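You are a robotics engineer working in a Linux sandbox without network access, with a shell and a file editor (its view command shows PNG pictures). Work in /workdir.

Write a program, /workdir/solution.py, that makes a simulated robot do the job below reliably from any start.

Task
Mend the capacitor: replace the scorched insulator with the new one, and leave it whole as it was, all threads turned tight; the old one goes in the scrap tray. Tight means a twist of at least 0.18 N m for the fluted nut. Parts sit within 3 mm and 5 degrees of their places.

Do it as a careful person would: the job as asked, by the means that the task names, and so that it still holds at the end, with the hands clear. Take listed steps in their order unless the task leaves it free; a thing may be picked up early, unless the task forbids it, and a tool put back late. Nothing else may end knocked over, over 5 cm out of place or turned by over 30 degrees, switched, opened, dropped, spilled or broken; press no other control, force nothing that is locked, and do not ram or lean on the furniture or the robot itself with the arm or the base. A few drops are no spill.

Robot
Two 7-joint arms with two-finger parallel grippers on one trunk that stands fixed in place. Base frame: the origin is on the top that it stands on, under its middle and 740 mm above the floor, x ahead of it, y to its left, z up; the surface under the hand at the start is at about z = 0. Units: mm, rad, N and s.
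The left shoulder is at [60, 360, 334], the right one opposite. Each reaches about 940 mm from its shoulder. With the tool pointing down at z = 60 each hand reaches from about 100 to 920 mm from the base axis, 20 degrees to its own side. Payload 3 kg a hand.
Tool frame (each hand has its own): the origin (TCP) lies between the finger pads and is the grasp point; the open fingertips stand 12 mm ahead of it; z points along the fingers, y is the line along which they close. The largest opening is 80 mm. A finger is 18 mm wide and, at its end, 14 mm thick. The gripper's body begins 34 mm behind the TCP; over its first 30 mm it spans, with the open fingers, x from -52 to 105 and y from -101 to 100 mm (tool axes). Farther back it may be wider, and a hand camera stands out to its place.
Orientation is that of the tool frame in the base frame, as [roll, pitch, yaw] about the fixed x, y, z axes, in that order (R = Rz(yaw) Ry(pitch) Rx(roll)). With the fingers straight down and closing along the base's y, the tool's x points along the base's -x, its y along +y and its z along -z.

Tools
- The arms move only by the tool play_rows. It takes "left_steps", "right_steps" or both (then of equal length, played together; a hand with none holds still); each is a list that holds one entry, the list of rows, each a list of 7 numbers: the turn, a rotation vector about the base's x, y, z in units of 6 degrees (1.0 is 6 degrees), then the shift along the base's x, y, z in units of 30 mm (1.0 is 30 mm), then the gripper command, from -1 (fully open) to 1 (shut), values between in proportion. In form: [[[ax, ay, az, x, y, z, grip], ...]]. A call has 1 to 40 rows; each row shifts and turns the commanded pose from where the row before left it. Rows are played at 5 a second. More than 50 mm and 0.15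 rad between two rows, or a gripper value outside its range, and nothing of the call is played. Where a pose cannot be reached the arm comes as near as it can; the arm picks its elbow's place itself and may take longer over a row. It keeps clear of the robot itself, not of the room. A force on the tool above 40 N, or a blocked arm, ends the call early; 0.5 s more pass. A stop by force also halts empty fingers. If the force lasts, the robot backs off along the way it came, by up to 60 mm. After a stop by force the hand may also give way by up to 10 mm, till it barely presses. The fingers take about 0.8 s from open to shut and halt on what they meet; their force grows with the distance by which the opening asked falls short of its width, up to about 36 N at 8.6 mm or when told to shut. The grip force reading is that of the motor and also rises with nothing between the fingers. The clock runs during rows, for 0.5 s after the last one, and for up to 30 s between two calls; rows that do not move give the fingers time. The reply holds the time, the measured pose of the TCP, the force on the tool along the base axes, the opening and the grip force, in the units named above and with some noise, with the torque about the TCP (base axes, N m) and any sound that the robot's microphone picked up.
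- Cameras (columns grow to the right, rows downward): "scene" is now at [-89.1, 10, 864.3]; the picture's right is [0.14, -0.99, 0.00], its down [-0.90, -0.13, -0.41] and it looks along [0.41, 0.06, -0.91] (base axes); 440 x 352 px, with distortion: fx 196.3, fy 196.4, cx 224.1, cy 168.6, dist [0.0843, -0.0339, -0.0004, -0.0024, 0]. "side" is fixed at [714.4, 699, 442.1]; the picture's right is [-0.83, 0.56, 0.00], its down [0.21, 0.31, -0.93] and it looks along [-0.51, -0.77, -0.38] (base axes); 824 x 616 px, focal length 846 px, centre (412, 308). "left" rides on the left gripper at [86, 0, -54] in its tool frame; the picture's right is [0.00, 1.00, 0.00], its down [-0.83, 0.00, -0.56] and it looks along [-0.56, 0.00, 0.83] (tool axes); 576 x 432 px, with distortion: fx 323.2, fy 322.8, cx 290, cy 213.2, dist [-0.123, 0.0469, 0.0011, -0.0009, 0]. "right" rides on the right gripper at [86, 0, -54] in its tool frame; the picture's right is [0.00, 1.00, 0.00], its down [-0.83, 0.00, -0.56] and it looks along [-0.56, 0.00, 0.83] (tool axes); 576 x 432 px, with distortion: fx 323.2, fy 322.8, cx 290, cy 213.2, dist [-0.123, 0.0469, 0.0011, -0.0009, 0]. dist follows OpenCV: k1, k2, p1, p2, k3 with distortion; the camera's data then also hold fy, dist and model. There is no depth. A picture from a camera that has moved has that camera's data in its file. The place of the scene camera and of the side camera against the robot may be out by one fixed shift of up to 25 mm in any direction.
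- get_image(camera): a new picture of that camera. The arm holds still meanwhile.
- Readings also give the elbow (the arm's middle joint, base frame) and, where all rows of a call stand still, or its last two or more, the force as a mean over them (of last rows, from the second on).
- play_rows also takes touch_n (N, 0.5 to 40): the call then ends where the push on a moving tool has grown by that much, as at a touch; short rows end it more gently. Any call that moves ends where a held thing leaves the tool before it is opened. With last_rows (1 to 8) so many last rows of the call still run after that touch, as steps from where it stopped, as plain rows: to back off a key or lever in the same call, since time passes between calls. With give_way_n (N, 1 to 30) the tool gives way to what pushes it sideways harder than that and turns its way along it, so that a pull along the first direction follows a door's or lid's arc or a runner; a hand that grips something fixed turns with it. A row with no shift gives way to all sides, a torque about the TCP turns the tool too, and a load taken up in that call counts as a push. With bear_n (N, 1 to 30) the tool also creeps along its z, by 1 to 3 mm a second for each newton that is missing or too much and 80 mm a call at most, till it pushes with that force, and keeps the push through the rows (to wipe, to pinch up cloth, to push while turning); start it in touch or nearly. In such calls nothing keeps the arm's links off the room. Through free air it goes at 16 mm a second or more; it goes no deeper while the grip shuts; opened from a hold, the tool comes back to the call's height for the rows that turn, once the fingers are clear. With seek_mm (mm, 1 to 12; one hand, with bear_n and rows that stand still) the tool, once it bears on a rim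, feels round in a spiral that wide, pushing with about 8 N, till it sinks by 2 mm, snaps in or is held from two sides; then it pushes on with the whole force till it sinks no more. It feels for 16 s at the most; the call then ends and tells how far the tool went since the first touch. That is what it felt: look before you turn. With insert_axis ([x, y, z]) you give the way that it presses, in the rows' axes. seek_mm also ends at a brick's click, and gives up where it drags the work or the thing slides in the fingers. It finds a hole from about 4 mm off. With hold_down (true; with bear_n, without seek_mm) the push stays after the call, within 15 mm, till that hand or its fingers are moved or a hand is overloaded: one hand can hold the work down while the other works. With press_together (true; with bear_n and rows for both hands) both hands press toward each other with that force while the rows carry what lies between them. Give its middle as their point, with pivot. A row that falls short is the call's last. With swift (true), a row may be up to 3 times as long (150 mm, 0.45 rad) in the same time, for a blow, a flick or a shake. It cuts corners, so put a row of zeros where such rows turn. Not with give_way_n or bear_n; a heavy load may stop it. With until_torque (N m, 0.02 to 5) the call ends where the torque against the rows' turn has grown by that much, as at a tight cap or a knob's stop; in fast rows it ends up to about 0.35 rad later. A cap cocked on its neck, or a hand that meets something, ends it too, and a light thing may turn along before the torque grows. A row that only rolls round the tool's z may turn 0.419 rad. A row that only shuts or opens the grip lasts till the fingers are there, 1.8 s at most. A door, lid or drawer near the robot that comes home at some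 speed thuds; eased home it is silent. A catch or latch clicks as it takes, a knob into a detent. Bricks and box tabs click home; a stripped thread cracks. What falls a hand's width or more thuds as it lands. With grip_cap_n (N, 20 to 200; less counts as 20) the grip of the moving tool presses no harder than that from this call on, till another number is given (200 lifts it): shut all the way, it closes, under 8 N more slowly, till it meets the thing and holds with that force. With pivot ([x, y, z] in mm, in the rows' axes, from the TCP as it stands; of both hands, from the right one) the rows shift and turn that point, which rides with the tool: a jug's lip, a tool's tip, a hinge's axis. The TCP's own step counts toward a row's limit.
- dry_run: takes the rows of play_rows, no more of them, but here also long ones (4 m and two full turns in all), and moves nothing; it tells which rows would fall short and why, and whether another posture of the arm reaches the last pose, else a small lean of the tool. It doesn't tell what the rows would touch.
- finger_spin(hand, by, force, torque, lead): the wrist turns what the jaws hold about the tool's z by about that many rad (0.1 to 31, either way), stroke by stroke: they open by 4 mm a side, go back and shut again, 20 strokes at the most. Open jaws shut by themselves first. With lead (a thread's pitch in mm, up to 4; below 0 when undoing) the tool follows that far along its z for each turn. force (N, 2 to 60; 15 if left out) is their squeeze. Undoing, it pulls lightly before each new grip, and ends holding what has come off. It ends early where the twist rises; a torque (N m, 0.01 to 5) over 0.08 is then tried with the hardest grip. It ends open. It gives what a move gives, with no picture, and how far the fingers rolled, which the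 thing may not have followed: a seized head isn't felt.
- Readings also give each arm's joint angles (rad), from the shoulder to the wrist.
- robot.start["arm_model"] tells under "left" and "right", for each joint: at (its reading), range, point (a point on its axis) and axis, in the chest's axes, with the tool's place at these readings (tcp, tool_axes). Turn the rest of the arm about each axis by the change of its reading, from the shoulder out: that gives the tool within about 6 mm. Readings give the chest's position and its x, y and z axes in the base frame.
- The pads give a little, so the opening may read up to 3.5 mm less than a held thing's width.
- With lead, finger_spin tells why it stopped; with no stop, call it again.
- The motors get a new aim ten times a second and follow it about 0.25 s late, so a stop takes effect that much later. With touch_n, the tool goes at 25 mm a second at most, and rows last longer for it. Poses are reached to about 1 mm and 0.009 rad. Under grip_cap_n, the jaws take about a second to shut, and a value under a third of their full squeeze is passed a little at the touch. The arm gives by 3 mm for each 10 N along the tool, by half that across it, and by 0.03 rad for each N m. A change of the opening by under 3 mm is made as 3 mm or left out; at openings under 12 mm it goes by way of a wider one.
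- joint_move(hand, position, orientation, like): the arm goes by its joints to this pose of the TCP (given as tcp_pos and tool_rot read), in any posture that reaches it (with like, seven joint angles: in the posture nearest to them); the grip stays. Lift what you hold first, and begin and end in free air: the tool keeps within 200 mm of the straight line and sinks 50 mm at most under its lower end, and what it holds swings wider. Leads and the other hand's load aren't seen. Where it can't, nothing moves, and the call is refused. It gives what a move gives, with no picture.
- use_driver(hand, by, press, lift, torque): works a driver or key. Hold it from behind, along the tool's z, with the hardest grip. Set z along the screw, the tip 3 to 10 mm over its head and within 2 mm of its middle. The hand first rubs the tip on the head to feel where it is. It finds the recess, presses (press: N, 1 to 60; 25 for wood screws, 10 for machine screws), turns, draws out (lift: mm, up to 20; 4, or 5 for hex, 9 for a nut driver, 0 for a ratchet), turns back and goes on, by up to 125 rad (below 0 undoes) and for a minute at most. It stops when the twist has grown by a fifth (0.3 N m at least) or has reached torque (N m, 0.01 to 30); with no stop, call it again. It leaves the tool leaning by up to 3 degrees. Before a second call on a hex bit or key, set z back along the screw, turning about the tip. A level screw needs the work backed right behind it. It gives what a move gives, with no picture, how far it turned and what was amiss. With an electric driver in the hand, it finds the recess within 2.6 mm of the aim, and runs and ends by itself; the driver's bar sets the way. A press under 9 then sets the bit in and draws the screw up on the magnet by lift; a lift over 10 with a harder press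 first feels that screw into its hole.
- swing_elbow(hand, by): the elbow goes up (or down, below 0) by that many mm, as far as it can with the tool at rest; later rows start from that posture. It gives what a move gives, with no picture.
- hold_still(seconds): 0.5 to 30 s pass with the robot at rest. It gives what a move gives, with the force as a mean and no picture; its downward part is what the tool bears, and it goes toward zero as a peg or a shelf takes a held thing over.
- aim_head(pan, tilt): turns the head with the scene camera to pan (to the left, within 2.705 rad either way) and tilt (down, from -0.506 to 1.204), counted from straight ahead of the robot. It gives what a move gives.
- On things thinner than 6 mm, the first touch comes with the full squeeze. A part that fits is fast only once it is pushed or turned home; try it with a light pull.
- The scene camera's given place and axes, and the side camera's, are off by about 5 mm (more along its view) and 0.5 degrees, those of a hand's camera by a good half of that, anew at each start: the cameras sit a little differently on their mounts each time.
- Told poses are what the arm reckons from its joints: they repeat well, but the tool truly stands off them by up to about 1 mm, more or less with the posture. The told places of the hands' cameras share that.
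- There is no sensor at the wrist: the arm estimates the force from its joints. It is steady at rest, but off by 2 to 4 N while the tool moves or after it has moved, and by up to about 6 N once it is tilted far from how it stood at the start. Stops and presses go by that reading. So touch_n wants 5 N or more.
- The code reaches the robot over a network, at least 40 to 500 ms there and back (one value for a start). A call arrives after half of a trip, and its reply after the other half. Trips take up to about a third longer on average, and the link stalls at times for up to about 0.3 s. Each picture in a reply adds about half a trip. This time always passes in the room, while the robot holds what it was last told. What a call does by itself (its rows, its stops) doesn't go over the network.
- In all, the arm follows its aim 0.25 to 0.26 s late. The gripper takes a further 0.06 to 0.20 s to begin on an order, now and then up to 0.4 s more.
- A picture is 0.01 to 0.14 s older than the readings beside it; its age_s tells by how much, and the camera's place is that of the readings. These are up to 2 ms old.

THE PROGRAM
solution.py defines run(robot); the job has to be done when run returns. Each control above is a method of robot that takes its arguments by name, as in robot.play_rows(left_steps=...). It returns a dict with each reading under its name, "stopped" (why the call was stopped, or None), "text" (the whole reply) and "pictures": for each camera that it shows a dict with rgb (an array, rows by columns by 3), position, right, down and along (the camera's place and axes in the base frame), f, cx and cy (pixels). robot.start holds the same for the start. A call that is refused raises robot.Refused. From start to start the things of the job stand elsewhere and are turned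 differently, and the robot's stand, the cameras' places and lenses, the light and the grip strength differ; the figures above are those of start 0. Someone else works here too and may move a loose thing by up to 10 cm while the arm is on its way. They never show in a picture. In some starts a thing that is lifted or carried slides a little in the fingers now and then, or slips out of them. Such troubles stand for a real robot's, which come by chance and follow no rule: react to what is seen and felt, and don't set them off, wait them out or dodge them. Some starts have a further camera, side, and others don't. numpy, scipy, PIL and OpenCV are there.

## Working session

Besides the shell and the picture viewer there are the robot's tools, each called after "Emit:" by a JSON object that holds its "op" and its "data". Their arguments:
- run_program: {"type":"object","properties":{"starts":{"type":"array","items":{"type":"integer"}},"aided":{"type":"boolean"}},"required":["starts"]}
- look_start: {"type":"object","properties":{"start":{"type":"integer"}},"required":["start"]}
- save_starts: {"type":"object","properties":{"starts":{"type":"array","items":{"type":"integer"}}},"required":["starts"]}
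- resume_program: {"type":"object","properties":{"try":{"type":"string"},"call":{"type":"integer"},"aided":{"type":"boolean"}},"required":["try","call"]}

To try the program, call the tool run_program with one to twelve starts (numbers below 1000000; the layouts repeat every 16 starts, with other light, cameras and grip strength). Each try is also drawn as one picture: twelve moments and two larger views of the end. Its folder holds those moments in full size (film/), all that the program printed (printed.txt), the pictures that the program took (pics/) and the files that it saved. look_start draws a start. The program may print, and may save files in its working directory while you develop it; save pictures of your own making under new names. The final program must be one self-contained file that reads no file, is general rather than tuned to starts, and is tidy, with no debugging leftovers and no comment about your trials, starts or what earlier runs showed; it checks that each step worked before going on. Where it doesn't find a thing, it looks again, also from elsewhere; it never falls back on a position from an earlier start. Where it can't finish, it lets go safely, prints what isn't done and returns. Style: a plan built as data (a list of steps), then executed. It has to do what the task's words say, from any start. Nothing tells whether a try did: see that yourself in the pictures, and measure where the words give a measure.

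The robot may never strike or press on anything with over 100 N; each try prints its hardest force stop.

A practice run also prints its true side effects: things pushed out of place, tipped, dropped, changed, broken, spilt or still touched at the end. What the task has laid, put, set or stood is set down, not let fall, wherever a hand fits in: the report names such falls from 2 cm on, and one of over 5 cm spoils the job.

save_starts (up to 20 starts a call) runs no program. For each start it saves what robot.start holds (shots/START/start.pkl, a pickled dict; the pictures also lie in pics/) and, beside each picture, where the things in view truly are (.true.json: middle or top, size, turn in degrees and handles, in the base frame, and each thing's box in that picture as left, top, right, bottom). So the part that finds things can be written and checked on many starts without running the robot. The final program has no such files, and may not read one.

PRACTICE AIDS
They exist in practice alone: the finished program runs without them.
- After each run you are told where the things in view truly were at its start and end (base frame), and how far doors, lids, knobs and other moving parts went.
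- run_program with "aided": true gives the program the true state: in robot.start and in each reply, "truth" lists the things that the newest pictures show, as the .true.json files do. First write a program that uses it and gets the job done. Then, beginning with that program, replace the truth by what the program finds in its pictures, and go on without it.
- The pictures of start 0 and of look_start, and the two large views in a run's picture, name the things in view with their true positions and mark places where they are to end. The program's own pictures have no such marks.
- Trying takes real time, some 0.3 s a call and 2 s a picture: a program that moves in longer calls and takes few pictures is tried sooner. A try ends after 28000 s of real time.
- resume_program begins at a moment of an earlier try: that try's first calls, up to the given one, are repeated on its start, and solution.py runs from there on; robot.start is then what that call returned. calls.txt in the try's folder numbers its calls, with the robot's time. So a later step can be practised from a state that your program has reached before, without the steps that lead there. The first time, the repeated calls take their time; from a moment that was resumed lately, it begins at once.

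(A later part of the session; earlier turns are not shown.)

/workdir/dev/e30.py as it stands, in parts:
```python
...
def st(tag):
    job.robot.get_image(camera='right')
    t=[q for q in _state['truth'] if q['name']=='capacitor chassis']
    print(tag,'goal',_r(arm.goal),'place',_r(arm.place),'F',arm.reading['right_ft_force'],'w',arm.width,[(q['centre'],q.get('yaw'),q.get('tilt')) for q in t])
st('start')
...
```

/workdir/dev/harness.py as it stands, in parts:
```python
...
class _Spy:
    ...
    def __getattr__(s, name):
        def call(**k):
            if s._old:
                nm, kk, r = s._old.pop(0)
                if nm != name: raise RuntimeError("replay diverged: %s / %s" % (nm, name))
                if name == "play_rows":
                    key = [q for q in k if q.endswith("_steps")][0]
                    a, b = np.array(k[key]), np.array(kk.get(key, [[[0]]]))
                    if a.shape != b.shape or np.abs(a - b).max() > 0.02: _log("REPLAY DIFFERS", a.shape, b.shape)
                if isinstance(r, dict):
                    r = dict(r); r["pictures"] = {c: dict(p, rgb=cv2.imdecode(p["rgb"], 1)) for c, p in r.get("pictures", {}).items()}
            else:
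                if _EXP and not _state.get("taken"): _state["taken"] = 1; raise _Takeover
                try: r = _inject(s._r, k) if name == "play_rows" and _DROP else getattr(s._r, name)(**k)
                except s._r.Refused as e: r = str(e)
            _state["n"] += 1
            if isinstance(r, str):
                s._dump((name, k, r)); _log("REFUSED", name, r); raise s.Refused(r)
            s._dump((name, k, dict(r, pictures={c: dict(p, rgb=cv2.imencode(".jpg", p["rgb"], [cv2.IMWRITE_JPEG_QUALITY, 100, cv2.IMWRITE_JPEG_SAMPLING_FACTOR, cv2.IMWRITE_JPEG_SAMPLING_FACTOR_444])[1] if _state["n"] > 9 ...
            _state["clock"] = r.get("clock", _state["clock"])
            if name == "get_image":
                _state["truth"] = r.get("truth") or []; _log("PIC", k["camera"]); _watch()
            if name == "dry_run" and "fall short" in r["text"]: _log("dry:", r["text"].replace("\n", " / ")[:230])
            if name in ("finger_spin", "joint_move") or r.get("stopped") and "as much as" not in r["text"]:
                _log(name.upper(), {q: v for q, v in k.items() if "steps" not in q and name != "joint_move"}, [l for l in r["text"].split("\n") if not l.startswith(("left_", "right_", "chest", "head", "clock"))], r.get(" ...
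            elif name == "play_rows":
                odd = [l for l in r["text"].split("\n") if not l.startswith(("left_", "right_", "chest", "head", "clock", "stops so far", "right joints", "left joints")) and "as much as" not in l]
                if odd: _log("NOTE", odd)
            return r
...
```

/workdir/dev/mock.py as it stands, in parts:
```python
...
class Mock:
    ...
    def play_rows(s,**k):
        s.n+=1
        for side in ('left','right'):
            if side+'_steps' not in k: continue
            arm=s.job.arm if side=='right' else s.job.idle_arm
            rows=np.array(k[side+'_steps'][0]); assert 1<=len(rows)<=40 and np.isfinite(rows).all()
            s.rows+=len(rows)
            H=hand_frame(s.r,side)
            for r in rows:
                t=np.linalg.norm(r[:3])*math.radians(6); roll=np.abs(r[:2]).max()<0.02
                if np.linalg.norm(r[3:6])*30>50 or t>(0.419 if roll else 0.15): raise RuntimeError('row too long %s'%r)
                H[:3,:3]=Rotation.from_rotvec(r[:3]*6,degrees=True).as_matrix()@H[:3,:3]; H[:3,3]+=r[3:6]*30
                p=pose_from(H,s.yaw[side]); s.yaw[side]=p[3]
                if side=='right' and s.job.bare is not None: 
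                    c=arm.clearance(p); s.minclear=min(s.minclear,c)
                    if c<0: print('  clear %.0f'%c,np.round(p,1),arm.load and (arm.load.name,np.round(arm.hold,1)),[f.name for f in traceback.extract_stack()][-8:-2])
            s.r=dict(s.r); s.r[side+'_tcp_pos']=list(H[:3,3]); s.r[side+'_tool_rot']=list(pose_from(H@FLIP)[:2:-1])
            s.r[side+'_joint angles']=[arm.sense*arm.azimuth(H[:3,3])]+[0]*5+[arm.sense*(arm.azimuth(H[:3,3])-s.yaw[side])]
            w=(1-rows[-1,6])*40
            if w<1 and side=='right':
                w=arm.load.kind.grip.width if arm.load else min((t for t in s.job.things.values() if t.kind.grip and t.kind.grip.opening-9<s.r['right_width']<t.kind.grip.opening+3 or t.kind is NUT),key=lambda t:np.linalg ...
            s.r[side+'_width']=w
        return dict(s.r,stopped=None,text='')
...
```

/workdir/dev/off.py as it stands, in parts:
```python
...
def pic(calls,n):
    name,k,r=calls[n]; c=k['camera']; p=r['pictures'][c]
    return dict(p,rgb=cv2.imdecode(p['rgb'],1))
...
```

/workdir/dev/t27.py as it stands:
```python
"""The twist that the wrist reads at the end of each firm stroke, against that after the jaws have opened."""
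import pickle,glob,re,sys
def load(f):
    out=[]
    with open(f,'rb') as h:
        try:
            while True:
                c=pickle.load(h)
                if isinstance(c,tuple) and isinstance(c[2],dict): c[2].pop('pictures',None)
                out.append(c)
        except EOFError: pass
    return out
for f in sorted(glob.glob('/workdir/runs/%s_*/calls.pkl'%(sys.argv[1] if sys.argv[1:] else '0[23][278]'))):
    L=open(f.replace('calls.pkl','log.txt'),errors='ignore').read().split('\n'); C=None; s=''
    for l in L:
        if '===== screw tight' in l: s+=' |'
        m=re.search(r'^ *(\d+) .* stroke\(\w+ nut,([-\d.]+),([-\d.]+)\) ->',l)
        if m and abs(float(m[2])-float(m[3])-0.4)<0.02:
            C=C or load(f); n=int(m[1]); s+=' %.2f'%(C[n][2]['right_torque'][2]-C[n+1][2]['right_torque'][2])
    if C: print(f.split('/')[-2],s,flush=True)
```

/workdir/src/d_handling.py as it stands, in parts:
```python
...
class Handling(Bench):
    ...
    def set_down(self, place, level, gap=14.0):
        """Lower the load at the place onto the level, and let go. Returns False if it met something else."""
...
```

Emit:
{"op": "run_program", "data": {"starts": [106,107,58,200,201,202,203,204,205,206,207,208], "aided": true}}

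```text
start 106: the program ran to its end; ended at 856 s after 537 calls; force stops 0; side effects: none; picture: runs/034_start106/film.png
truly, at the start (base frame, mm): capacitor chassis middle [225.0, 221.0, 46.0], turned -90.0 degrees; stand-off middle [225.0, 271.0, 28.0], turned -90.0 degrees; stand-off middle [224.0, 171.0, 28.0], turned -90.0 degrees; lower plate middle [225.0, 221.0, 45.0], turned -90.0 degrees; new insulator middle [125.0, -9.0, 25.0], turned -82.0 degrees; terminal plate middle [225.0, 221.0, 72.0], turned -90.0 degrees; clamp bridge middle [225.0, 221.0, 64.0], turned -90.0 degrees; fluted nut middle [225.0, 271.0, 76.0], turned -90.0 degrees; fluted nut middle [224.0, 171.0, 76.0], turned -90.0 degrees; scorched insulator middle [225.0, 221.0, 50.0], turned -90.0 degrees; scrap top [386.0, 3.0, 4.0], turned -95.0 degrees; leaflet middle [569.0, 210.0, 133.0], turned -92.0 degrees; scrap tray middle [386.0, 3.0, 18.0], turned -95.0 degrees; plate rest middle [240.0, 500.0, 11.0], turned -90.0 degrees
truly, at the end (base frame, mm): capacitor chassis middle [243.0, 199.0, 46.0], turned -90.0 degrees; stand-off middle [243.0, 249.0, 28.0], turned -90.0 degrees; stand-off middle [244.0, 149.0, 28.0], turned -90.0 degrees; lower plate middle [244.0, 199.0, 45.0], turned -89.0 degrees; new insulator middle [125.0, -9.0, 25.0], turned -82.0 degrees; terminal plate middle [250.0, -21.0, 19.0], turned -97.0 degrees; clamp bridge middle [92.0, 173.0, 5.0], turned -117.0 degrees; fluted nut middle [345.0, 208.0, 7.0], turned -50.0 degrees; fluted nut middle [333.0, 304.0, 7.0], turned -39.0 degrees; scorched insulator middle [481.0, -86.0, 26.0], turned -6.0 degrees; scrap top [390.0, -1.0, 4.0], turned -96.0 degrees; scrap tray middle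 [390.0, -1.0, 18.0], turned -96.0 degrees; leaflet middle [569.0, 210.0, 133.0], turned -92.0 degrees
scrap scorched insulator: the hand has no way to bring the scorched insulator to the scrap tray
scrap scorched insulator: not found: scrap tray
scrap scorched insulator: not found: scrap tray
scrap scorched insulator: the hand has no way to bring the scorched insulator to the scrap tray
scrap scorched insulator: not found: scrap tray
scrap scorched insulator: the scorched insulator met something on its way into the tray
scrap scorched insulator: the scorched insulator met something on its way into the tray
scrap scorched insulator: the scorched insulator met something on its way into the tray
While letting go: the hand has no way to lay the scorched insulator aside
Not done: scrap scorched insulator; put on new insulator; put on terminal plate; put on clamp bridge; put on first nut; screw tight first nut; put on second nut; screw tight second nut; put back capacitor; inspect capacitor; withdraw
calls 537 clock 856 real 1168

start 107: the program ran to its end; ended at 1197 s after 697 calls; force stops 0; side effects: none; picture: runs/034_start107/film.png
truly, at the start (base frame, mm): capacitor chassis middle [233.0, 265.0, 46.0], turned -109.0 degrees; stand-off middle [250.0, 312.0, 28.0], turned -109.0 degrees; stand-off middle [217.0, 218.0, 28.0], turned -109.0 degrees; lower plate middle [233.0, 265.0, 45.0], turned -109.0 degrees; new insulator middle [154.0, -14.0, 25.0], turned -87.0 degrees; terminal plate middle [233.0, 265.0, 72.0], turned -109.0 degrees; clamp bridge middle [233.0, 265.0, 64.0], turned -109.0 degrees; fluted nut middle [250.0, 312.0, 76.0], turned -109.0 degrees; fluted nut middle [217.0, 218.0, 76.0], turned -109.0 degrees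; scorched insulator middle [233.0, 265.0, 50.0], turned -109.0 degrees; scrap top [299.0, -68.0, 4.0], turned -107.0 degrees; leaflet middle [577.0, 166.0, 133.0], turned -80.0 degrees; plate rest middle [240.0, 500.0, 11.0], turned -90.0 degrees; spares carton middle [650.0, 750.0, 85.0], turned -93.0 degrees
truly, at the end (base frame, mm): capacitor chassis middle [249.0, 254.0, 46.0], turned -109.0 degrees; stand-off middle [265.0, 302.0, 28.0], turned -108.0 degrees; stand-off middle [233.0, 207.0, 28.0], turned -109.0 degrees; lower plate middle [249.0, 254.0, 45.0], turned -108.0 degrees; new insulator middle [249.0, 254.0, 50.0], turned -109.0 degrees; terminal plate middle [249.0, 254.0, 72.0], turned -109.0 degrees; clamp bridge middle [248.0, 254.0, 64.0], turned -109.0 degrees; fluted nut middle [265.0, 302.0, 76.0], turned 124.0 degrees; fluted nut middle [233.0, 207.0, 76.0], turned 177.0 degrees; scorched insulator middle [300.0, -69.0, 7.0], turned -107.0 degrees; scrap top [300.0, -68.0, 4.0], turned -107.0 degrees; insulator rest middle [154.0, -14.0, 11.0], turned -87.0 degrees; leaflet middle [577.0, 166.0, 133.0], turned -80.0 degrees; plate rest middle [240.0, 500.0, 11.0], turned -90.0 degrees; scrap tray middle [300.0, -68.0, 18.0], turned -107.0 degrees
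The capacitor is mended and the scorched insulator lies in the scrap tray.
calls 697 clock 1197 real 1680

start 58: the program ran to its end; ended at 966 s after 687 calls; force stops 0; side effects: none; picture: runs/034_start58/film.png
truly, at the start (base frame, mm): capacitor chassis middle [225.0, 221.0, 46.0], turned -90.0 degrees; stand-off middle [225.0, 271.0, 28.0], turned -90.0 degrees; stand-off middle [224.0, 171.0, 28.0], turned -90.0 degrees; lower plate middle [225.0, 221.0, 45.0], turned -90.0 degrees; new insulator middle [125.0, -9.0, 25.0], turned -82.0 degrees; terminal plate middle [225.0, 221.0, 72.0], turned -90.0 degrees; clamp bridge middle [225.0, 221.0, 64.0], turned -90.0 degrees; fluted nut middle [225.0, 271.0, 76.0], turned -90.0 degrees; fluted nut middle [224.0, 171.0, 76.0], turned -90.0 degrees; scorched insulator middle [225.0, 221.0, 50.0], turned -90.0 degrees; scrap top [386.0, 3.0, 4.0], turned -95.0 degrees; leaflet middle [569.0, 211.0, 133.0], turned -92.0 degrees; scrap tray middle [386.0, 3.0, 18.0], turned -95.0 degrees; plate rest middle [240.0, 500.0, 11.0], turned -90.0 degrees; spares carton middle [650.0, 750.0, 85.0], turned -93.0 degrees
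truly, at the end (base frame, mm): capacitor chassis middle [228.0, 219.0, 46.0], turned -90.0 degrees; stand-off middle [228.0, 269.0, 28.0], turned -90.0 degrees; stand-off middle [228.0, 169.0, 28.0], turned -90.0 degrees; lower plate middle [228.0, 219.0, 45.0], turned -90.0 degrees; new insulator middle [227.0, 218.0, 50.0], turned -90.0 degrees; terminal plate middle [227.0, 219.0, 72.0], turned -90.0 degrees; clamp bridge middle [228.0, 219.0, 64.0], turned -90.0 degrees; fluted nut middle [228.0, 269.0, 76.0], turned -66.0 degrees; fluted nut middle [228.0, 169.0, 76.0], turned -72.0 degrees; scorched insulator middle [387.0, 6.0, 7.0], turned -94.0 degrees; scrap top [386.0, 4.0, 4.0], turned -94.0 degrees; insulator rest middle [125.0, -9.0, 11.0], turned -82.0 degrees; scrap tray middle [386.0, 4.0, 18.0], turned -94.0 degrees; leaflet middle [569.0, 211.0, 133.0], turned -92.0 degrees
The capacitor is mended and the scorched insulator lies in the scrap tray.
calls 687 clock 966 real 1389

start 200: the program ran to its end; ended at 940 s after 678 calls; force stops 0; side effects: none; picture: runs/034_start200/film.png
truly, at the start (base frame, mm): capacitor chassis middle [283.0, 87.0, 46.0], turned -67.0 degrees; stand-off middle [264.0, 133.0, 28.0], turned -67.0 degrees; stand-off middle [302.0, 41.0, 28.0], turned -67.0 degrees; lower plate middle [283.0, 87.0, 45.0], turned -67.0 degrees; new insulator middle [110.0, -142.0, 25.0], turned -111.0 degrees; terminal plate middle [283.0, 87.0, 72.0], turned -67.0 degrees; clamp bridge middle [283.0, 87.0, 64.0], turned -67.0 degrees; fluted nut middle [264.0, 133.0, 76.0], turned -67.0 degrees; fluted nut middle [302.0, 41.0, 76.0], turned -67.0 degrees; scorched insulator middle [283.0, 87.0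, 50.0], turned -67.0 degrees; scrap top [397.0, -231.0, 4.0], turned -109.0 degrees; leaflet middle [531.0, 149.0, 133.0], turned -91.0 degrees; scrap tray middle [397.0, -231.0, 18.0], turned -109.0 degrees
truly, at the end (base frame, mm): capacitor chassis middle [283.0, 86.0, 46.0], turned -68.0 degrees; stand-off middle [264.0, 132.0, 28.0], turned -68.0 degrees; stand-off middle [302.0, 39.0, 28.0], turned -68.0 degrees; lower plate middle [283.0, 86.0, 45.0], turned -68.0 degrees; new insulator middle [283.0, 86.0, 50.0], turned -68.0 degrees; terminal plate middle [283.0, 86.0, 72.0], turned -68.0 degrees; clamp bridge middle [283.0, 86.0, 64.0], turned -68.0 degrees; fluted nut middle [264.0, 132.0, 76.0], turned -59.0 degrees; fluted nut middle [302.0, 39.0, 76.0], turned -40.0 degrees; scorched insulator middle [399.0, -230.0, 7.0], turned -108.0 degrees; scrap top [398.0, -231.0, 4.0], turned -109.0 degrees; leaflet middle [531.0, 149.0, 133.0], turned -91.0 degrees; plate rest middle [240.0, 300.0, 11.0], turned -90.0 degrees; insulator rest middle [110.0, -142.0, 11.0], turned -111.0 degrees; scrap tray middle [398.0, -231.0, 18.0], turned -109.0 degrees
The capacitor is mended and the scorched insulator lies in the scrap tray.
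calls 678 clock 940 real 1459

start 201: the program ran to its end; ended at 1206 s after 661 calls; force stops 0; side effects: none; picture: runs/034_start201/film.png
truly, at the start (base frame, mm): capacitor chassis middle [148.0, 126.0, 46.0], turned -75.0 degrees; stand-off middle [136.0, 175.0, 28.0], turned -75.0 degrees; stand-off middle [161.0, 78.0, 28.0], turned -75.0 degrees; new insulator middle [251.0, -116.0, 25.0], turned -92.0 degrees; terminal plate middle [148.0, 126.0, 72.0], turned -75.0 degrees; clamp bridge middle [148.0, 126.0, 64.0], turned -75.0 degrees; fluted nut middle [136.0, 175.0, 76.0], turned -75.0 degrees; fluted nut middle [161.0, 78.0, 76.0], turned -75.0 degrees; scorched insulator middle [148.0, 126.0, 50.0], turned -75.0 degrees; scrap top [396.0, -150.0, 4.0], turned -105.0 degrees; leaflet middle [551.0, 228.0, 133.0], turned -92.0 degrees; scrap tray middle [396.0, -150.0, 18.0], turned -105.0 degrees; spares carton middle [650.0, 650.0, 85.0], turned -93.0 degrees; plate rest middle [240.0, 400.0, 11.0], turned -90.0 degrees
truly, at the end (base frame, mm): capacitor chassis middle [147.0, 105.0, 46.0], turned -75.0 degrees; stand-off middle [135.0, 153.0, 28.0], turned -75.0 degrees; stand-off middle [160.0, 56.0, 28.0], turned -75.0 degrees; new insulator middle [147.0, 105.0, 50.0], turned -75.0 degrees; terminal plate middle [147.0, 105.0, 72.0], turned -75.0 degrees; clamp bridge middle [147.0, 106.0, 64.0], turned -76.0 degrees; fluted nut middle [135.0, 153.0, 76.0], turned -90.0 degrees; fluted nut middle [160.0, 56.0, 76.0], turned -79.0 degrees; scorched insulator middle [398.0, -149.0, 7.0], turned -105.0 degrees; scrap top [398.0, -151.0, 4.0], turned -105.0 degrees; insulator rest middle [251.0, -116.0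, 11.0], turned -92.0 degrees
The capacitor is mended and the scorched insulator lies in the scrap tray.
calls 661 clock 1206 real 1653

start 202: the program ran to its end; ended at 1081 s after 732 calls; force stops 0; side effects: none; picture: runs/034_start202/film.png
truly, at the start (base frame, mm): capacitor chassis middle [225.0, 221.0, 46.0], turned -90.0 degrees; stand-off middle [225.0, 271.0, 28.0], turned -90.0 degrees; stand-off middle [224.0, 171.0, 28.0], turned -90.0 degrees; lower plate middle [225.0, 221.0, 45.0], turned -90.0 degrees; new insulator middle [125.0, -9.0, 25.0], turned -82.0 degrees; terminal plate middle [225.0, 221.0, 72.0], turned -90.0 degrees; clamp bridge middle [225.0, 221.0, 64.0], turned -90.0 degrees; fluted nut middle [225.0, 271.0, 76.0], turned -90.0 degrees; fluted nut middle [224.0, 171.0, 76.0], turned -90.0 degrees; scorched insulator middle [225.0, 221.0, 50.0], turned -90.0 degrees; scrap top [386.0, 3.0, 4.0], turned -95.0 degrees; leaflet middle [569.0, 210.0, 133.0], turned -92.0 degrees; plate rest middle [240.0, 500.0, 11.0], turned -90.0 degrees; scrap tray middle [386.0, 3.0, 18.0], turned -95.0 degrees; spares carton middle [650.0, 750.0, 85.0], turned -93.0 degrees
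truly, at the end (base frame, mm): capacitor chassis middle [229.0, 219.0, 46.0], turned -90.0 degrees; stand-off middle [229.0, 269.0, 28.0], turned -90.0 degrees; stand-off middle [229.0, 169.0, 28.0], turned -90.0 degrees; lower plate middle [229.0, 219.0, 45.0], turned -90.0 degrees; new insulator middle [229.0, 219.0, 50.0], turned -90.0 degrees; terminal plate middle [228.0, 219.0, 72.0], turned -90.0 degrees; clamp bridge middle [229.0, 220.0, 64.0], turned -90.0 degrees; fluted nut middle [229.0, 269.0, 76.0], turned -66.0 degrees; fluted nut middle [229.0, 169.0, 76.0], turned -36.0 degrees; scorched insulator middle [388.0, 5.0, 7.0], turned -94.0 degrees; scrap top [386.0, 4.0, 4.0], turned -95.0 degrees; insulator rest middle [126.0, -9.0, 11.0], turned -82.0 degrees; scrap tray middle [386.0, 4.0, 18.0], turned -95.0 degrees; leaflet middle [569.0, 210.0, 133.0], turned -92.0 degrees
put on new insulator: the right arm was stopped: out of reach
The capacitor is mended and the scorched insulator lies in the scrap tray.
calls 732 clock 1081 real 1521

start 203: the program ran to its end; ended at 1226 s after 712 calls; force stops 0; side effects: none; picture: runs/034_start203/film.png
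truly, at the start (base frame, mm): capacitor chassis middle [233.0, 265.0, 46.0], turned -109.0 degrees; stand-off middle [250.0, 312.0, 28.0], turned -109.0 degrees; stand-off middle [217.0, 218.0, 28.0], turned -109.0 degrees; new insulator middle [154.0, -14.0, 25.0], turned -87.0 degrees; terminal plate middle [233.0, 265.0, 72.0], turned -109.0 degrees; clamp bridge middle [233.0, 265.0, 64.0], turned -109.0 degrees; fluted nut middle [250.0, 312.0, 76.0], turned -109.0 degrees; fluted nut middle [217.0, 218.0, 76.0], turned -109.0 degrees; scorched insulator middle [233.0, 265.0, 50.0], turned -109.0 degrees; scrap top [299.0, -68.0, 4.0], turned -107.0 degrees; leaflet middle [577.0, 166.0, 133.0], turned -80.0 degrees; spares carton middle [650.0, 750.0, 85.0], turned -93.0 degrees; plate rest middle [240.0, 500.0, 11.0], turned -90.0 degrees; scrap tray middle [299.0, -68.0, 18.0], turned -107.0 degrees
truly, at the end (base frame, mm): capacitor chassis middle [250.0, 266.0, 46.0], turned -111.0 degrees; stand-off middle [268.0, 312.0, 28.0], turned -111.0 degrees; stand-off middle [232.0, 219.0, 28.0], turned -111.0 degrees; new insulator middle [250.0, 267.0, 50.0], turned -111.0 degrees; terminal plate middle [250.0, 266.0, 72.0], turned -111.0 degrees; clamp bridge middle [250.0, 265.0, 64.0], turned -111.0 degrees; fluted nut middle [268.0, 312.0, 76.0], turned -12.0 degrees; fluted nut middle [232.0, 219.0, 76.0], turned -120.0 degrees; scorched insulator middle [301.0, -67.0, 7.0], turned -107.0 degrees; scrap top [300.0, -68.0, 4.0], turned -107.0 degrees; insulator rest middle [155.0, -14.0, 11.0], turned -87.0 degrees; leaflet middle [577.0, 166.0, 133.0], turned -80.0 degrees; plate rest middle [240.0, 500.0, 11.0], turned -90.0 degrees; scrap tray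 middle [300.0, -68.0, 18.0], turned -107.0 degrees
The capacitor is mended and the scorched insulator lies in the scrap tray.
calls 712 clock 1226 real 1802

start 204: the program ran to its end; ended at 1178 s after 760 calls; force stops 0; side effects: none; picture: runs/034_start204/film.png
truly, at the start (base frame, mm): capacitor chassis middle [218.0, 224.0, 46.0], turned -102.0 degrees; stand-off middle [229.0, 273.0, 28.0], turned -102.0 degrees; stand-off middle [207.0, 175.0, 28.0], turned -102.0 degrees; lower plate middle [218.0, 224.0, 45.0], turned -102.0 degrees; new insulator middle [253.0, -39.0, 25.0], turned -85.0 degrees; terminal plate middle [218.0, 224.0, 72.0], turned -102.0 degrees; clamp bridge middle [218.0, 224.0, 64.0], turned -102.0 degrees; fluted nut middle [229.0, 273.0, 76.0], turned -102.0 degrees; fluted nut middle [207.0, 175.0, 76.0], turned -102.0 degrees; scorched insulator middle [218.0, 224.0, 50.0], turned -102.0 degrees; scrap top [370.0, -70.0, 4.0], turned -90.0 degrees; leaflet middle [567.0, 106.0, 133.0], turned -81.0 degrees; scrap tray middle [370.0, -70.0, 18.0], turned -90.0 degrees; insulator rest middle [253.0, -39.0, 11.0], turned -85.0 degrees; plate rest middle [240.0, 450.0, 11.0], turned -90.0 degrees
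truly, at the end (base frame, mm): capacitor chassis middle [220.0, 220.0, 46.0], turned -102.0 degrees; stand-off middle [230.0, 269.0, 28.0], turned -102.0 degrees; stand-off middle [210.0, 171.0, 28.0], turned -102.0 degrees; lower plate middle [220.0, 220.0, 45.0], turned -102.0 degrees; new insulator middle [219.0, 220.0, 50.0], turned -102.0 degrees; terminal plate middle [219.0, 220.0, 72.0], turned -102.0 degrees; clamp bridge middle [220.0, 220.0, 64.0], turned -102.0 degrees; fluted nut middle [230.0, 269.0, 76.0], turned -61.0 degrees; fluted nut middle [210.0, 171.0, 76.0], turned -85.0 degrees; scorched insulator middle [372.0, -67.0, 7.0], turned -89.0 degrees; scrap top [371.0, -69.0, 4.0], turned -89.0 degrees; insulator rest middle [253.0, -39.0, 11.0], turned -85.0 degrees; plate rest middle [240.0, 450.0, 11.0], turned -90.0 degrees; leaflet middle [567.0, 106.0, 133.0], turned -81.0 degrees; scrap tray middle [371.0, -69.0, 18.0], turned -89.0 degrees
scrap scorched insulator: the scorched insulator slipped out of the fingers
put on first nut: the first nut slipped out of the fingers
The capacitor is mended and the scorched insulator lies in the scrap tray.
calls 760 clock 1178 real 1674

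start 205: the program ran to its end; ended at 1232 s after 667 calls; force stops 0; side effects: none; picture: runs/034_start205/film.png
truly, at the start (base frame, mm): capacitor chassis middle [300.0, 152.0, 46.0], turned -109.0 degrees; stand-off middle [316.0, 199.0, 28.0], turned -109.0 degrees; stand-off middle [283.0, 105.0, 28.0], turned -109.0 degrees; lower plate middle [300.0, 152.0, 45.0], turned -109.0 degrees; new insulator middle [235.0, -82.0, 25.0], turned -90.0 degrees; terminal plate middle [300.0, 152.0, 72.0], turned -109.0 degrees; clamp bridge middle [300.0, 152.0, 64.0], turned -109.0 degrees; fluted nut middle [316.0, 199.0, 76.0], turned -109.0 degrees; fluted nut middle [283.0, 105.0, 76.0], turned -109.0 degrees; scorched insulator middle [300.0, 152.0, 50.0], turned -109.0 degrees; scrap top [383.0, -166.0, 4.0], turned -104.0 degrees; leaflet middle [578.0, 207.0, 133.0], turned -95.0 degrees; scrap tray middle [383.0, -166.0, 18.0], turned -104.0 degrees; spares carton middle [650.0, 650.0, 85.0], turned -93.0 degrees; insulator rest middle [235.0, -82.0, 11.0], turned -90.0 degrees; plate rest middle [240.0, 400.0, 11.0], turned -90.0 degrees
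truly, at the end (base frame, mm): capacitor chassis middle [300.0, 152.0, 46.0], turned -109.0 degrees; stand-off middle [317.0, 199.0, 28.0], turned -109.0 degrees; stand-off middle [283.0, 105.0, 28.0], turned -109.0 degrees; lower plate middle [300.0, 152.0, 45.0], turned -109.0 degrees; new insulator middle [300.0, 151.0, 50.0], turned -109.0 degrees; terminal plate middle [300.0, 152.0, 72.0], turned -110.0 degrees; clamp bridge middle [300.0, 152.0, 64.0], turned -109.0 degrees; fluted nut middle [317.0, 199.0, 76.0], turned -70.0 degrees; fluted nut middle [283.0, 105.0, 76.0], turned -12.0 degrees; scorched insulator middle [386.0, -167.0, 7.0], turned -104.0 degrees; scrap top [386.0, -167.0, 4.0], turned -104.0 degrees; insulator rest middle [235.0, -82.0, 11.0], turned -90.0 degrees; leaflet middle [578.0, 207.0, 133.0], turned -95.0 degrees; plate rest middle [240.0, 400.0, 11.0], turned -90.0 degrees; scrap tray middle [386.0, -167.0, 18.0], turned -104.0 degrees
The capacitor is mended and the scorched insulator lies in the scrap tray.
calls 667 clock 1232 real 1672

start 206: the program ran to its end; ended at 981 s after 664 calls; force stops 1, the hardest at 40 N; side effects: none; picture: runs/034_start206/film.png
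truly, at the start (base frame, mm): capacitor chassis middle [280.0, 273.0, 46.0], turned -148.0 degrees; stand-off middle [323.0, 299.0, 28.0], turned -148.0 degrees; stand-off middle [238.0, 247.0, 28.0], turned -148.0 degrees; lower plate middle [280.0, 273.0, 45.0], turned -148.0 degrees; new insulator middle [228.0, -48.0, 25.0], turned -86.0 degrees; terminal plate middle [280.0, 273.0, 72.0], turned -148.0 degrees; clamp bridge middle [280.0, 273.0, 64.0], turned -148.0 degrees; fluted nut middle [323.0, 299.0, 76.0], turned -148.0 degrees; fluted nut middle [238.0, 247.0, 76.0], turned -148.0 degrees; scorched insulator middle [280.0, 273.0, 50.0], turned -148.0 degrees; scrap top [374.0, -69.0, 4.0], turned -89.0 degrees; plate rest middle [240.0, 500.0, 11.0], turned -90.0 degrees; leaflet middle [562.0, 250.0, 133.0], turned -92.0 degrees; scrap tray middle [374.0, -69.0, 18.0], turned -89.0 degrees; spares carton middle [650.0, 750.0, 85.0], turned -93.0 degrees
truly, at the end (base frame, mm): capacitor chassis middle [280.0, 262.0, 46.0], turned -148.0 degrees; stand-off middle [323.0, 288.0, 28.0], turned -148.0 degrees; stand-off middle [238.0, 236.0, 28.0], turned -148.0 degrees; lower plate middle [280.0, 262.0, 45.0], turned -148.0 degrees; new insulator middle [280.0, 263.0, 50.0], turned -148.0 degrees; terminal plate middle [280.0, 263.0, 72.0], turned -149.0 degrees; clamp bridge middle [280.0, 263.0, 64.0], turned -148.0 degrees; fluted nut middle [323.0, 288.0, 76.0], turned 169.0 degrees; fluted nut middle [238.0, 236.0, 76.0], turned -105.0 degrees; scorched insulator middle [375.0, -67.0, 7.0], turned -89.0 degrees; scrap top [375.0, -69.0, 4.0], turned -89.0 degrees; leaflet middle [562.0, 250.0, 133.0], turned -92.0 degrees; plate rest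 middle [240.0, 500.0, 11.0], turned -90.0 degrees; insulator rest middle [228.0, -48.0, 11.0], turned -86.0 degrees
The capacitor is mended and the scorched insulator lies in the scrap tray.
calls 664 clock 981 real 1422

start 207: the program ran to its end; ended at 1018 s after 683 calls; force stops 0; side effects: none; picture: runs/034_start207/film.png
truly, at the start (base frame, mm): capacitor chassis middle [121.0, 203.0, 46.0], turned -158.0 degrees; stand-off middle [167.0, 222.0, 28.0], turned -158.0 degrees; stand-off middle [75.0, 184.0, 28.0], turned -158.0 degrees; new insulator middle [174.0, -77.0, 25.0], turned -79.0 degrees; terminal plate middle [121.0, 203.0, 72.0], turned -158.0 degrees; clamp bridge middle [121.0, 203.0, 64.0], turned -158.0 degrees; fluted nut middle [167.0, 222.0, 76.0], turned -158.0 degrees; fluted nut middle [75.0, 184.0, 76.0], turned -158.0 degrees; scorched insulator middle [121.0, 203.0, 50.0], turned -158.0 degrees; scrap top [325.0, -104.0, 4.0], turned -103.0 degrees; leaflet middle [511.0, 267.0, 133.0], turned -87.0 degrees; spares carton middle [600.0, 700.0, 85.0], turned -93.0 degrees; scrap tray middle [325.0, -104.0, 18.0], turned -103.0 degrees; plate rest middle [190.0, 450.0, 11.0], turned -90.0 degrees
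truly, at the end (base frame, mm): capacitor chassis middle [121.0, 198.0, 46.0], turned -156.0 degrees; stand-off middle [167.0, 219.0, 28.0], turned -156.0 degrees; stand-off middle [75.0, 178.0, 28.0], turned -156.0 degrees; new insulator middle [121.0, 200.0, 50.0], turned -156.0 degrees; terminal plate middle [121.0, 200.0, 72.0], turned -156.0 degrees; clamp bridge middle [122.0, 199.0, 64.0], turned -156.0 degrees; fluted nut middle [167.0, 219.0, 76.0], turned -145.0 degrees; fluted nut middle [75.0, 178.0, 76.0], turned -127.0 degrees; scorched insulator middle [325.0, -105.0, 7.0], turned 77.0 degrees; scrap top [325.0, -105.0, 4.0], turned -103.0 degrees; insulator rest middle [174.0, -77.0, 11.0], turned -79.0 degrees; leaflet middle [511.0, 267.0, 133.0], turned -87.0 degrees; plate rest middle [190.0, 450.0, 11.0], turned -90.0 degrees
The capacitor is mended and the scorched insulator lies in the scrap tray.
calls 683 clock 1018 real 1455

start 208: the program ran to its end; ended at 971 s after 651 calls; force stops 0; side effects: none; picture: runs/034_start208/film.png
truly, at the start (base frame, mm): capacitor chassis middle [302.0, 158.0, 46.0], turned -61.0 degrees; stand-off middle [278.0, 202.0, 28.0], turned -61.0 degrees; stand-off middle [326.0, 114.0, 28.0], turned -61.0 degrees; lower plate middle [302.0, 158.0, 45.0], turned -61.0 degrees; new insulator middle [202.0, -71.0, 25.0], turned -80.0 degrees; terminal plate middle [302.0, 158.0, 72.0], turned -61.0 degrees; clamp bridge middle [302.0, 158.0, 64.0], turned -61.0 degrees; fluted nut middle [278.0, 202.0, 76.0], turned -61.0 degrees; fluted nut middle [326.0, 114.0, 76.0], turned -61.0 degrees; scorched insulator middle [302.0, 158.0, 50.0], turned -61.0 degrees; scrap top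 [357.0, -118.0, 4.0], turned -91.0 degrees; spares carton middle [650.0, 650.0, 85.0], turned -93.0 degrees; leaflet middle [570.0, 94.0, 133.0], turned -85.0 degrees; plate rest middle [240.0, 400.0, 11.0], turned -90.0 degrees
truly, at the end (base frame, mm): capacitor chassis middle [302.0, 158.0, 46.0], turned -62.0 degrees; stand-off middle [278.0, 202.0, 28.0], turned -62.0 degrees; stand-off middle [325.0, 114.0, 28.0], turned -62.0 degrees; lower plate middle [301.0, 157.0, 45.0], turned -62.0 degrees; new insulator middle [301.0, 158.0, 50.0], turned -62.0 degrees; terminal plate middle [301.0, 158.0, 72.0], turned -62.0 degrees; clamp bridge middle [302.0, 158.0, 64.0], turned -61.0 degrees; fluted nut middle [278.0, 202.0, 76.0], turned -7.0 degrees; fluted nut middle [325.0, 113.0, 76.0], turned -11.0 degrees; scorched insulator middle [358.0, -117.0, 7.0], turned -91.0 degrees; scrap top [357.0, -118.0, 4.0], turned -91.0 degrees; leaflet middle [570.0, 94.0, 133.0], turned -85.0 degrees; insulator rest middle [202.0, -71.0, 11.0], turned -80.0 degrees; scrap tray middle [357.0, -118.0, 18.0], turned -91.0 degrees; plate rest middle [240.0, 400.0, 11.0], turned -90.0 degrees
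The capacitor is mended and the scorched insulator lies in the scrap tray.
calls 651 clock 971 real 1441
```

```bash
cd /workdir; grep -a "tray" runs/034_start106/log.txt | grep -av "dry:" | sed 's/  */ /g; s/<bound.*//' | cut -c1-200 | head -50
```

```text
 40 65.3 ===== survey leaflet, capacitor, scrap tray, new insulator real 71 cpu 10
 40 65.3 survey(leaflet,capacitor,scrap tray,new insulator)
 56 85.4 recognise(scrap tray,(view,view,view,view),reach=420) -> True 0.43[387.9 28.2 0.8 -1.643] 0.41[396.7 3.2 0.8 -1.523] TRUE d=[ 1.9 25.2] dz=0 dyaw=1 tilt=0
 56 85.4 ===== look closely scrap tray real 97 cpu 15
 64 99.0 recognise(scrap tray,(view,view)) -> False 0.48[389.3 25.0 -0.6 -1.643] 0.43[387.2 32.6 3.3 -1.644] TRUE d=[ 1.9 25.2] dz=0 dyaw=1 tilt=0
 64 99.0 hunt(scrap tray)
 68 103.1 recognise(scrap tray,(view),reach=200) -> True 0.56[457.2 62.9 0.1 -3.214] 0.46[388.8 18.2 -0.9 -1.644] TRUE d=[71.2 59.9] dz=-0 dyaw=-89 tilt=0
 322 538.1 aim_at(scrap tray,
 322 538.1 hunt(scrap tray)
 327 544.6 recognise(scrap tray,(view),reach=200) -> False 0.27[463.4 60.2 0.1 -0.031] 0.26[444.6 51.8 -0.1 -0.031] TRUE d=[71.2 59.9] dz=-0 dyaw=-89 tilt=0
 331 550.8 recognise(scrap tray,(view),reach=200) -> False 0.54[446.9 -67.7 0.2 -0.069] 0.42[401.1 -1.1 0.3 1.355] TRUE d=[71.2 59.9] dz=-0 dyaw=-89 tilt=0
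 336 563.3 recognise(scrap tray,(view),reach=200) -> False 0.45[456.8 70.3 0.1 -0.072] 0.43[463.9 70.1 0.1 -0.071] TRUE d=[71.2 59.9] dz=-0 dyaw=-89 tilt=0
 336 563.3 survey(scrap tray)
 353 586.1 recognise(scrap tray,(view,view,view,view),reach=420) -> True 0.47[464.8 67.9 0.2 -0.049] 0.47[465.1 70.0 0.2 -0.066] TRUE d=[69.1 67.9] dz=-0 dyaw=-89 tilt=0
 353 586.1 SETBACK the hand has no way to bring the scorched insulator to the scrap tray
 354 586.1 aim_at(scrap tray,
 354 586.1 hunt(scrap tray)
 358 595.2 recognise(scrap tray,(view),reach=200) -> False 0.15[455.5 68.6 0.3 -0.102] 0.13[464.9 61.8 0.1 -0.045] TRUE d=[69.1 67.9] dz=-0 dyaw=-89 tilt=0
 362 601.6 recognise(scrap tray,(view),reach=200) -> False 0.00[455.1 70.9 0.1 -0.066] 0.00[449.1 64.9 0.1 -0.066] TRUE d=[69.1 67.9] dz=-0 dyaw=-89 tilt=0
 366 611.7 recognise(scrap tray,(view),reach=200) -> False 0.41[452.1 69.8 0.1 -0.058] 0.41[451.3 67.1 0.1 -0.046] TRUE d=[69.1 67.9] dz=-0 dyaw=-89 tilt=0
 366 611.7 survey(scrap tray)
 384 636.6 recognise(scrap tray,(view,view,view,view),reach=420) -> False 0.28[449.0 66.8 0.1 -0.073] 0.28[448.2 68.6 0.1 -0.088] TRUE d=[69.1 67.9] dz=-0 dyaw=-89 tilt=0
 384 636.6 SETBACK not found: scrap tray
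 385 636.6 aim_at(scrap tray,
 385 636.6 hunt(scrap tray)
 389 643.1 recognise(scrap tray,(view),reach=200) -> False 0.00[461.8 62.6 0.2 -0.058] 0.00[453.6 62.2 0.1 -0.051] TRUE d=[69.1 67.9] dz=-0 dyaw=-89 tilt=0
 394 651.0 recognise(scrap tray,(view),reach=200) -> False 0.00[455.1 70.9 0.1 -0.066] 0.00[449.1 64.9 0.1 -0.066] TRUE d=[69.1 67.9] dz=-0 dyaw=-89 tilt=0
 399 663.1 recognise(scrap tray,(view),reach=200) -> False 0.46[460.2 78.5 0.1 -0.067] 0.43[454.7 71.5 0.1 -0.064] TRUE d=[69.1 67.9] dz=-0 dyaw=-89 tilt=0
 399 663.1 survey(scrap tray)
 415 682.8 recognise(scrap tray,(view,view,view,view),reach=420) -> False 0.00[455.1 70.9 0.1 -0.066] 0.00[451.4 69.7 -0.1 -0.089] TRUE d=[69.1 67.9] dz=-0 dyaw=-89 tilt=0
 415 682.8 SETBACK not found: scrap tray
 416 682.8 aim_at(scrap tray,
 416 682.8 hunt(scrap tray)
 421 691.3 recognise(scrap tray,(view),reach=200) -> False 0.00[461.0 60.4 0.1 -0.033] 0.00[454.2 61.0 0.1 -0.038] TRUE d=[69.1 67.9] dz=-0 dyaw=-89 tilt=0
 425 697.7 recognise(scrap tray,(view),reach=200) -> False 0.00[455.1 70.9 0.1 -0.066] 0.00[449.1 65.7 0.1 -0.056] TRUE d=[69.1 67.9] dz=-0 dyaw=-89 tilt=0
 430 709.8 recognise(scrap tray,(view),reach=200) -> False 0.45[460.0 73.5 0.1 -0.071] 0.38[457.3 75.8 0.1 -0.066] TRUE d=[69.1 67.9] dz=-0 dyaw=-89 tilt=0
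 430 709.8 survey(scrap tray)
 447 732.4 recognise(scrap tray,(view,view,view,view),reach=420) -> True 0.42[448.7 62.3 0.1 -0.074] 0.42[448.4 64.5 -0.0 -0.092] TRUE d=[62.7 59.3] dz=-0 dyaw=-89 tilt=0
 447 732.4 SETBACK the hand has no way to bring the scorched insulator to the scrap tray
 448 732.4 aim_at(scrap tray,
 448 732.4 hunt(scrap tray)
 452 739.1 recognise(scrap tray,(view),reach=200) -> False 0.26[443.5 50.5 -0.2 -0.028] 0.25[438.4 50.7 -0.1 -0.029] TRUE d=[62.7 59.3] dz=-0 dyaw=-89 tilt=0
 456 745.7 recognise(scrap tray,(view),reach=200) -> True 0.52[448.1 -67.5 0.1 -0.084] 0.40[404.9 2.9 -0.0 1.312] TRUE d=[ 62.1 -70.5] dz=-0 dyaw=-90 tilt=0
 457 745.7 choose(arr(84, 6),arr(84,),bring the scorched insulator to the scrap tray) -> [434.5 -66.3 16.1 3.049 0.003 0.001] cheapest 14
 461 752.6 recognise(scrap tray,(view)) -> False 0.35[444.9 -60.1 0.4 -0.070] 0.30[443.0 -74.2 0.2 -0.082] TRUE d=[ 62.1 -70.5] dz=-0 dyaw=-90 tilt=0
 461 752.6 hunt(scrap tray)
 465 757.6 recognise(scrap tray,(view),reach=200) -> False 0.69[387.7 61.9 -0.6 -1.645] 0.43[392.3 116.9 -0.3 -1.649] TRUE d=[ 62.1 -70.5] dz=-0 dyaw=-90 tilt=0
 469 763.5 recognise(scrap tray,(view),reach=200) -> False 0.00[450.6 -63.4 0.0 -0.066] 0.00[442.4 -74.0 0.1 -0.081] TRUE d=[ 62.1 -70.5] dz=-0 dyaw=-90 tilt=0
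 474 773.9 recognise(scrap tray,(view),reach=200) -> False 0.09[452.9 -71.8 0.0 -0.082] 0.09[453.5 -64.2 0.1 -0.063] TRUE d=[ 62.1 -70.5] dz=-0 dyaw=-90 tilt=0
 474 773.9 survey(scrap tray)
```

```bash
cd /workdir; n=$(grep -an "PLAY_ROWS\|force on the tool passed" runs/034_start206/log.txt | head -1 | cut -d: -f1); sed -n "$((n-16)),$((n+8))p" runs/034_start206/log.txt | grep -av " PIC " | sed 's/  */ /g' | cut -c1-360
```

```text
 315 462.2 check_hold(view) -> True 0.97[-0.2 0.0 -3.4 -3.140 0.002 0.001] hold [-0.2 0.0 -3.4 -3.140 0.002 0.001] TRUE d=[-0.4 0.2] dz=-0 dyaw=-0 tilt=0
 315 462.2 aim_at(scrap tray,<bound method Handling.tray_places of <<run_path>.Job object at 0x7f3da979b770>>)
 316 462.2 choose(arr(84, 6),arr(84,),bring the scorched insulator to the scrap tray) -> [375.6 -67.3 16.1 1.593 0.003 0.001] cheapest 2
 317 462.2 choose(arr(4000, 6),arr(4000,),look from) -> [271.2 -96.9 150.0 1.593] cheapest 18
 320 468.6 travel([271.2 -96.9 150.0 1.593]) -> None at [270.6 -96.2 149.7 1.592 0.003 0.001] q [0.96, -0.25, -0.07, 2.92, -0.04, 0.48, -0.67]
 321 468.6 recognise(scrap tray,(view)) -> True 0.74[374.8 -69.5 0.5 -1.551] TRUE d=[ 0.8 -0.5] dz=0 dyaw=0 tilt=0
 322 468.6 choose(arr(84, 6),arr(84,),bring the scorched insulator to the scrap tray) -> [374.8 -67.3 16.1 1.589 0.003 0.001] cheapest 2
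 322 468.6 set_down([374.8 -67.3 16.1 1.589 0.003 0.001],4.00,gap=7)
 324 471.7 travel([374.8 -67.3 46.1 1.589 0.003 0.001]) -> None at [374.9 -66.8 62.4 1.592 0.002 0.001] q [0.86, 0.26, -0.09, 2.61, 0.08, 0.27, -0.9]
 325 471.7 check_hold(view) -> True 0.98[-0.2 -0.0 -3.4 -3.140 0.001 -0.001] hold [-0.2 -0.0 -3.4 -3.140 0.001 -0.001] TRUE d=[-0.1 -0. ] dz=-1 dyaw=0 tilt=0
 326 474.3 feel(23.06) -> False at [375.3 -66.9 23.6 1.592 0.002 0.001] F [1.3, -0.9, 0.3]
 327 476.5 feel(7.06,pace=1.50,force=6.50) -> True at [375.4 -66.5 16.3 1.592 0.002 0.001] F [-0.1, -0.2, 0.0]
 327 476.5 touch_down(16.06) -> 0.24 
 329 478.5 PLAY_ROWS {} ["right joints allow a turn about the tool's z of: [3.665, -3.665]", 'stops so far: 1, the hardest at 40 N', 'stopped in row 1 (right hand): the force on the tool passed its limit at 40 N (the readings are from after the stop); the commanded pose is now the measured one'] [375.4, -66.5, 18.7] 60.3 [0.82, 0.407, -0.049, 2.574, 0.103, 0
 330 479.8 feel(32.09,force=12) -> False at [375.3 -66.7 31.3 1.592 0.002 -0.002] F [2.2, 0.8, 1.1]
 332 481.3 choose(arr(4000, 6),arr(4000,),look from) -> [375.3 -94.5 180.0 1.592] cheapest 1
 335 485.1 travel([375.3 -94.5 180.0 1.592]) -> None at [375.3 -94.2 179.2 1.592 0.003 -0.002] q [0.81, -0.13, -0.12, 2.68, -0.03, 0.6, -0.87]
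 336 485.1 recognise(scrap tray,(view)) -> True 0.92[375.4 -72.5 3.8 -1.551] TRUE d=[ 0.4 -3.5] dz=3 dyaw=0 tilt=0
 337 485.1 recognise(scorched insulator,(view)) -> True 0.99[375.4 -66.4 3.9 -1.552] TRUE d=[0.4 0.6] dz=-1 dyaw=0 tilt=0
 337 485.1 ===== put on new insulator real 721 cpu 28
```

```bash
cd /workdir; cat > dev/t28.py <<'EOF'
"""Readings round the release in the tray."""
exec(open('/workdir/dev/t27.py').read().split("for f in sorted")[0])
for f in sorted(glob.glob('/workdir/runs/%s_*/calls.pkl'%sys.argv[1])):
    L=open(f.replace('calls.pkl','log.txt'),errors='ignore').read().split('\n'); C=None
    for i,l in enumerate(L):
        if 'set_down(' in l and 'gap=' in l:
            td=[x for x in L[i:i+14] if 'touch_down' in x]
            if not td: continue
            C=C or load(f); n=int(td[0].split()[0])
            print(f.split('/')[-2],' | '.join('z %.1f w %.1f F %s'%(C[k][2]['right_tcp_pos'][2],C[k][2]['right_width'],C[k][2]['right_ft_force']) for k in (n+1,n+2,n+3) if 'right_width' in C[k][2]))
EOF
python3 dev/t28.py 034; python3 - <<'EOF'
exec(open('/workdir/dev/off.py').read())
import re
calls=load('034_start106',70)
ns=[n for n in range(41,69) if calls[n][0]=='get_image']; print(ns)
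ims=[pic(calls,n)['rgb'][...,::-1] for n in ns[:6]]
cv2.imwrite('/workdir/dev/a.png',np.vstack([np.hstack(ims[:3]),np.hstack(ims[3:6])]))
EOF
```

```text
034_start106 z 62.0 w 53.2 F [-0.8, -0.8, -1.7]
034_start106 z 62.2 w 53.2 F [-1.4, 0.5, -2.2]
034_start106 z 62.5 w 53.2 F [-0.5, -0.4, -0.6] | z 47.3 w 53.2 F [-0.6, 0.2, 0.8] | z 47.3 w 53.2 F [-2.1, -1.5, 4.3]
034_start107 z 17.6 w 53.4 F [-1.3, -0.4, 0.7] | z 18.5 w 60.9 F [-1.5, 0.1, 5.3] | z 32.4 w 61.5 F [-0.9, -1.2, 0.7]
034_start200 z 18.0 w 53.3 F [0.2, -3.5, -0.9] | z 19.3 w 60.9 F [0.6, -2.9, 2.2] | z 31.8 w 61.3 F [0.9, -1.5, -1.2]
034_start201 z 18.0 w 53.3 F [1.3, 0.1, -2.0] | z 19.2 w 60.7 F [1.2, 1.2, 2.2] | z 31.9 w 61.0 F [0.7, 0.6, -1.5]
034_start202 z 18.1 w 53.4 F [0.4, -2.3, -1.3] | z 18.6 w 60.2 F [1.0, -1.5, 0.9] | z 32.0 w 60.5 F [0.8, -2.1, -1.7]
034_start203 z 18.3 w 53.5 F [0.1, 0.2, -3.0] | z 19.2 w 61.0 F [0.4, 0.2, 1.5] | z 31.9 w 61.4 F [-0.5, -0.1, -0.1]
034_start204 z 18.4 w 53.6 F [0.2, -1.7, -1.6] | z 18.7 w 60.3 F [1.2, -3.2, -0.1] | z 32.0 w 60.5 F [-1.2, -2.6, -2.0]
034_start205 z 18.1 w 53.4 F [0.8, 0.7, -1.6] | z 19.2 w 61.1 F [1.3, 0.2, 2.7] | z 32.4 w 61.4 F [1.0, 0.0, -1.1]
034_start206 z 17.9 w 53.5 F [0.2, 0.0, -1.0] | z 18.7 w 60.3 F [0.4, -0.9, 1.7] | z 31.3 w 61.4 F [2.2, 0.8, 1.1]
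034_start207 z 17.5 w 53.6 F [-2.7, -1.7, -1.6] | z 18.0 w 60.2 F [-2.4, -0.8, 1.6] | z 32.3 w 60.4 F [-0.7, -2.4, -1.6]
034_start208 z 18.0 w 53.3 F [-1.2, -0.6, -0.8] | z 19.0 w 61.0 F [-0.1, 0.1, 3.7] | z 32.3 w 61.4 F [0.6, 0.6, 0.6]
034_start58 z 18.1 w 53.5 F [-0.6, 0.7, -0.3] | z 18.4 w 60.2 F [-0.3, 1.0, 1.5] | z 32.6 w 60.5 F [0.7, 0.8, -0.9]
[44, 48, 52, 56, 60, 64, 68]
```

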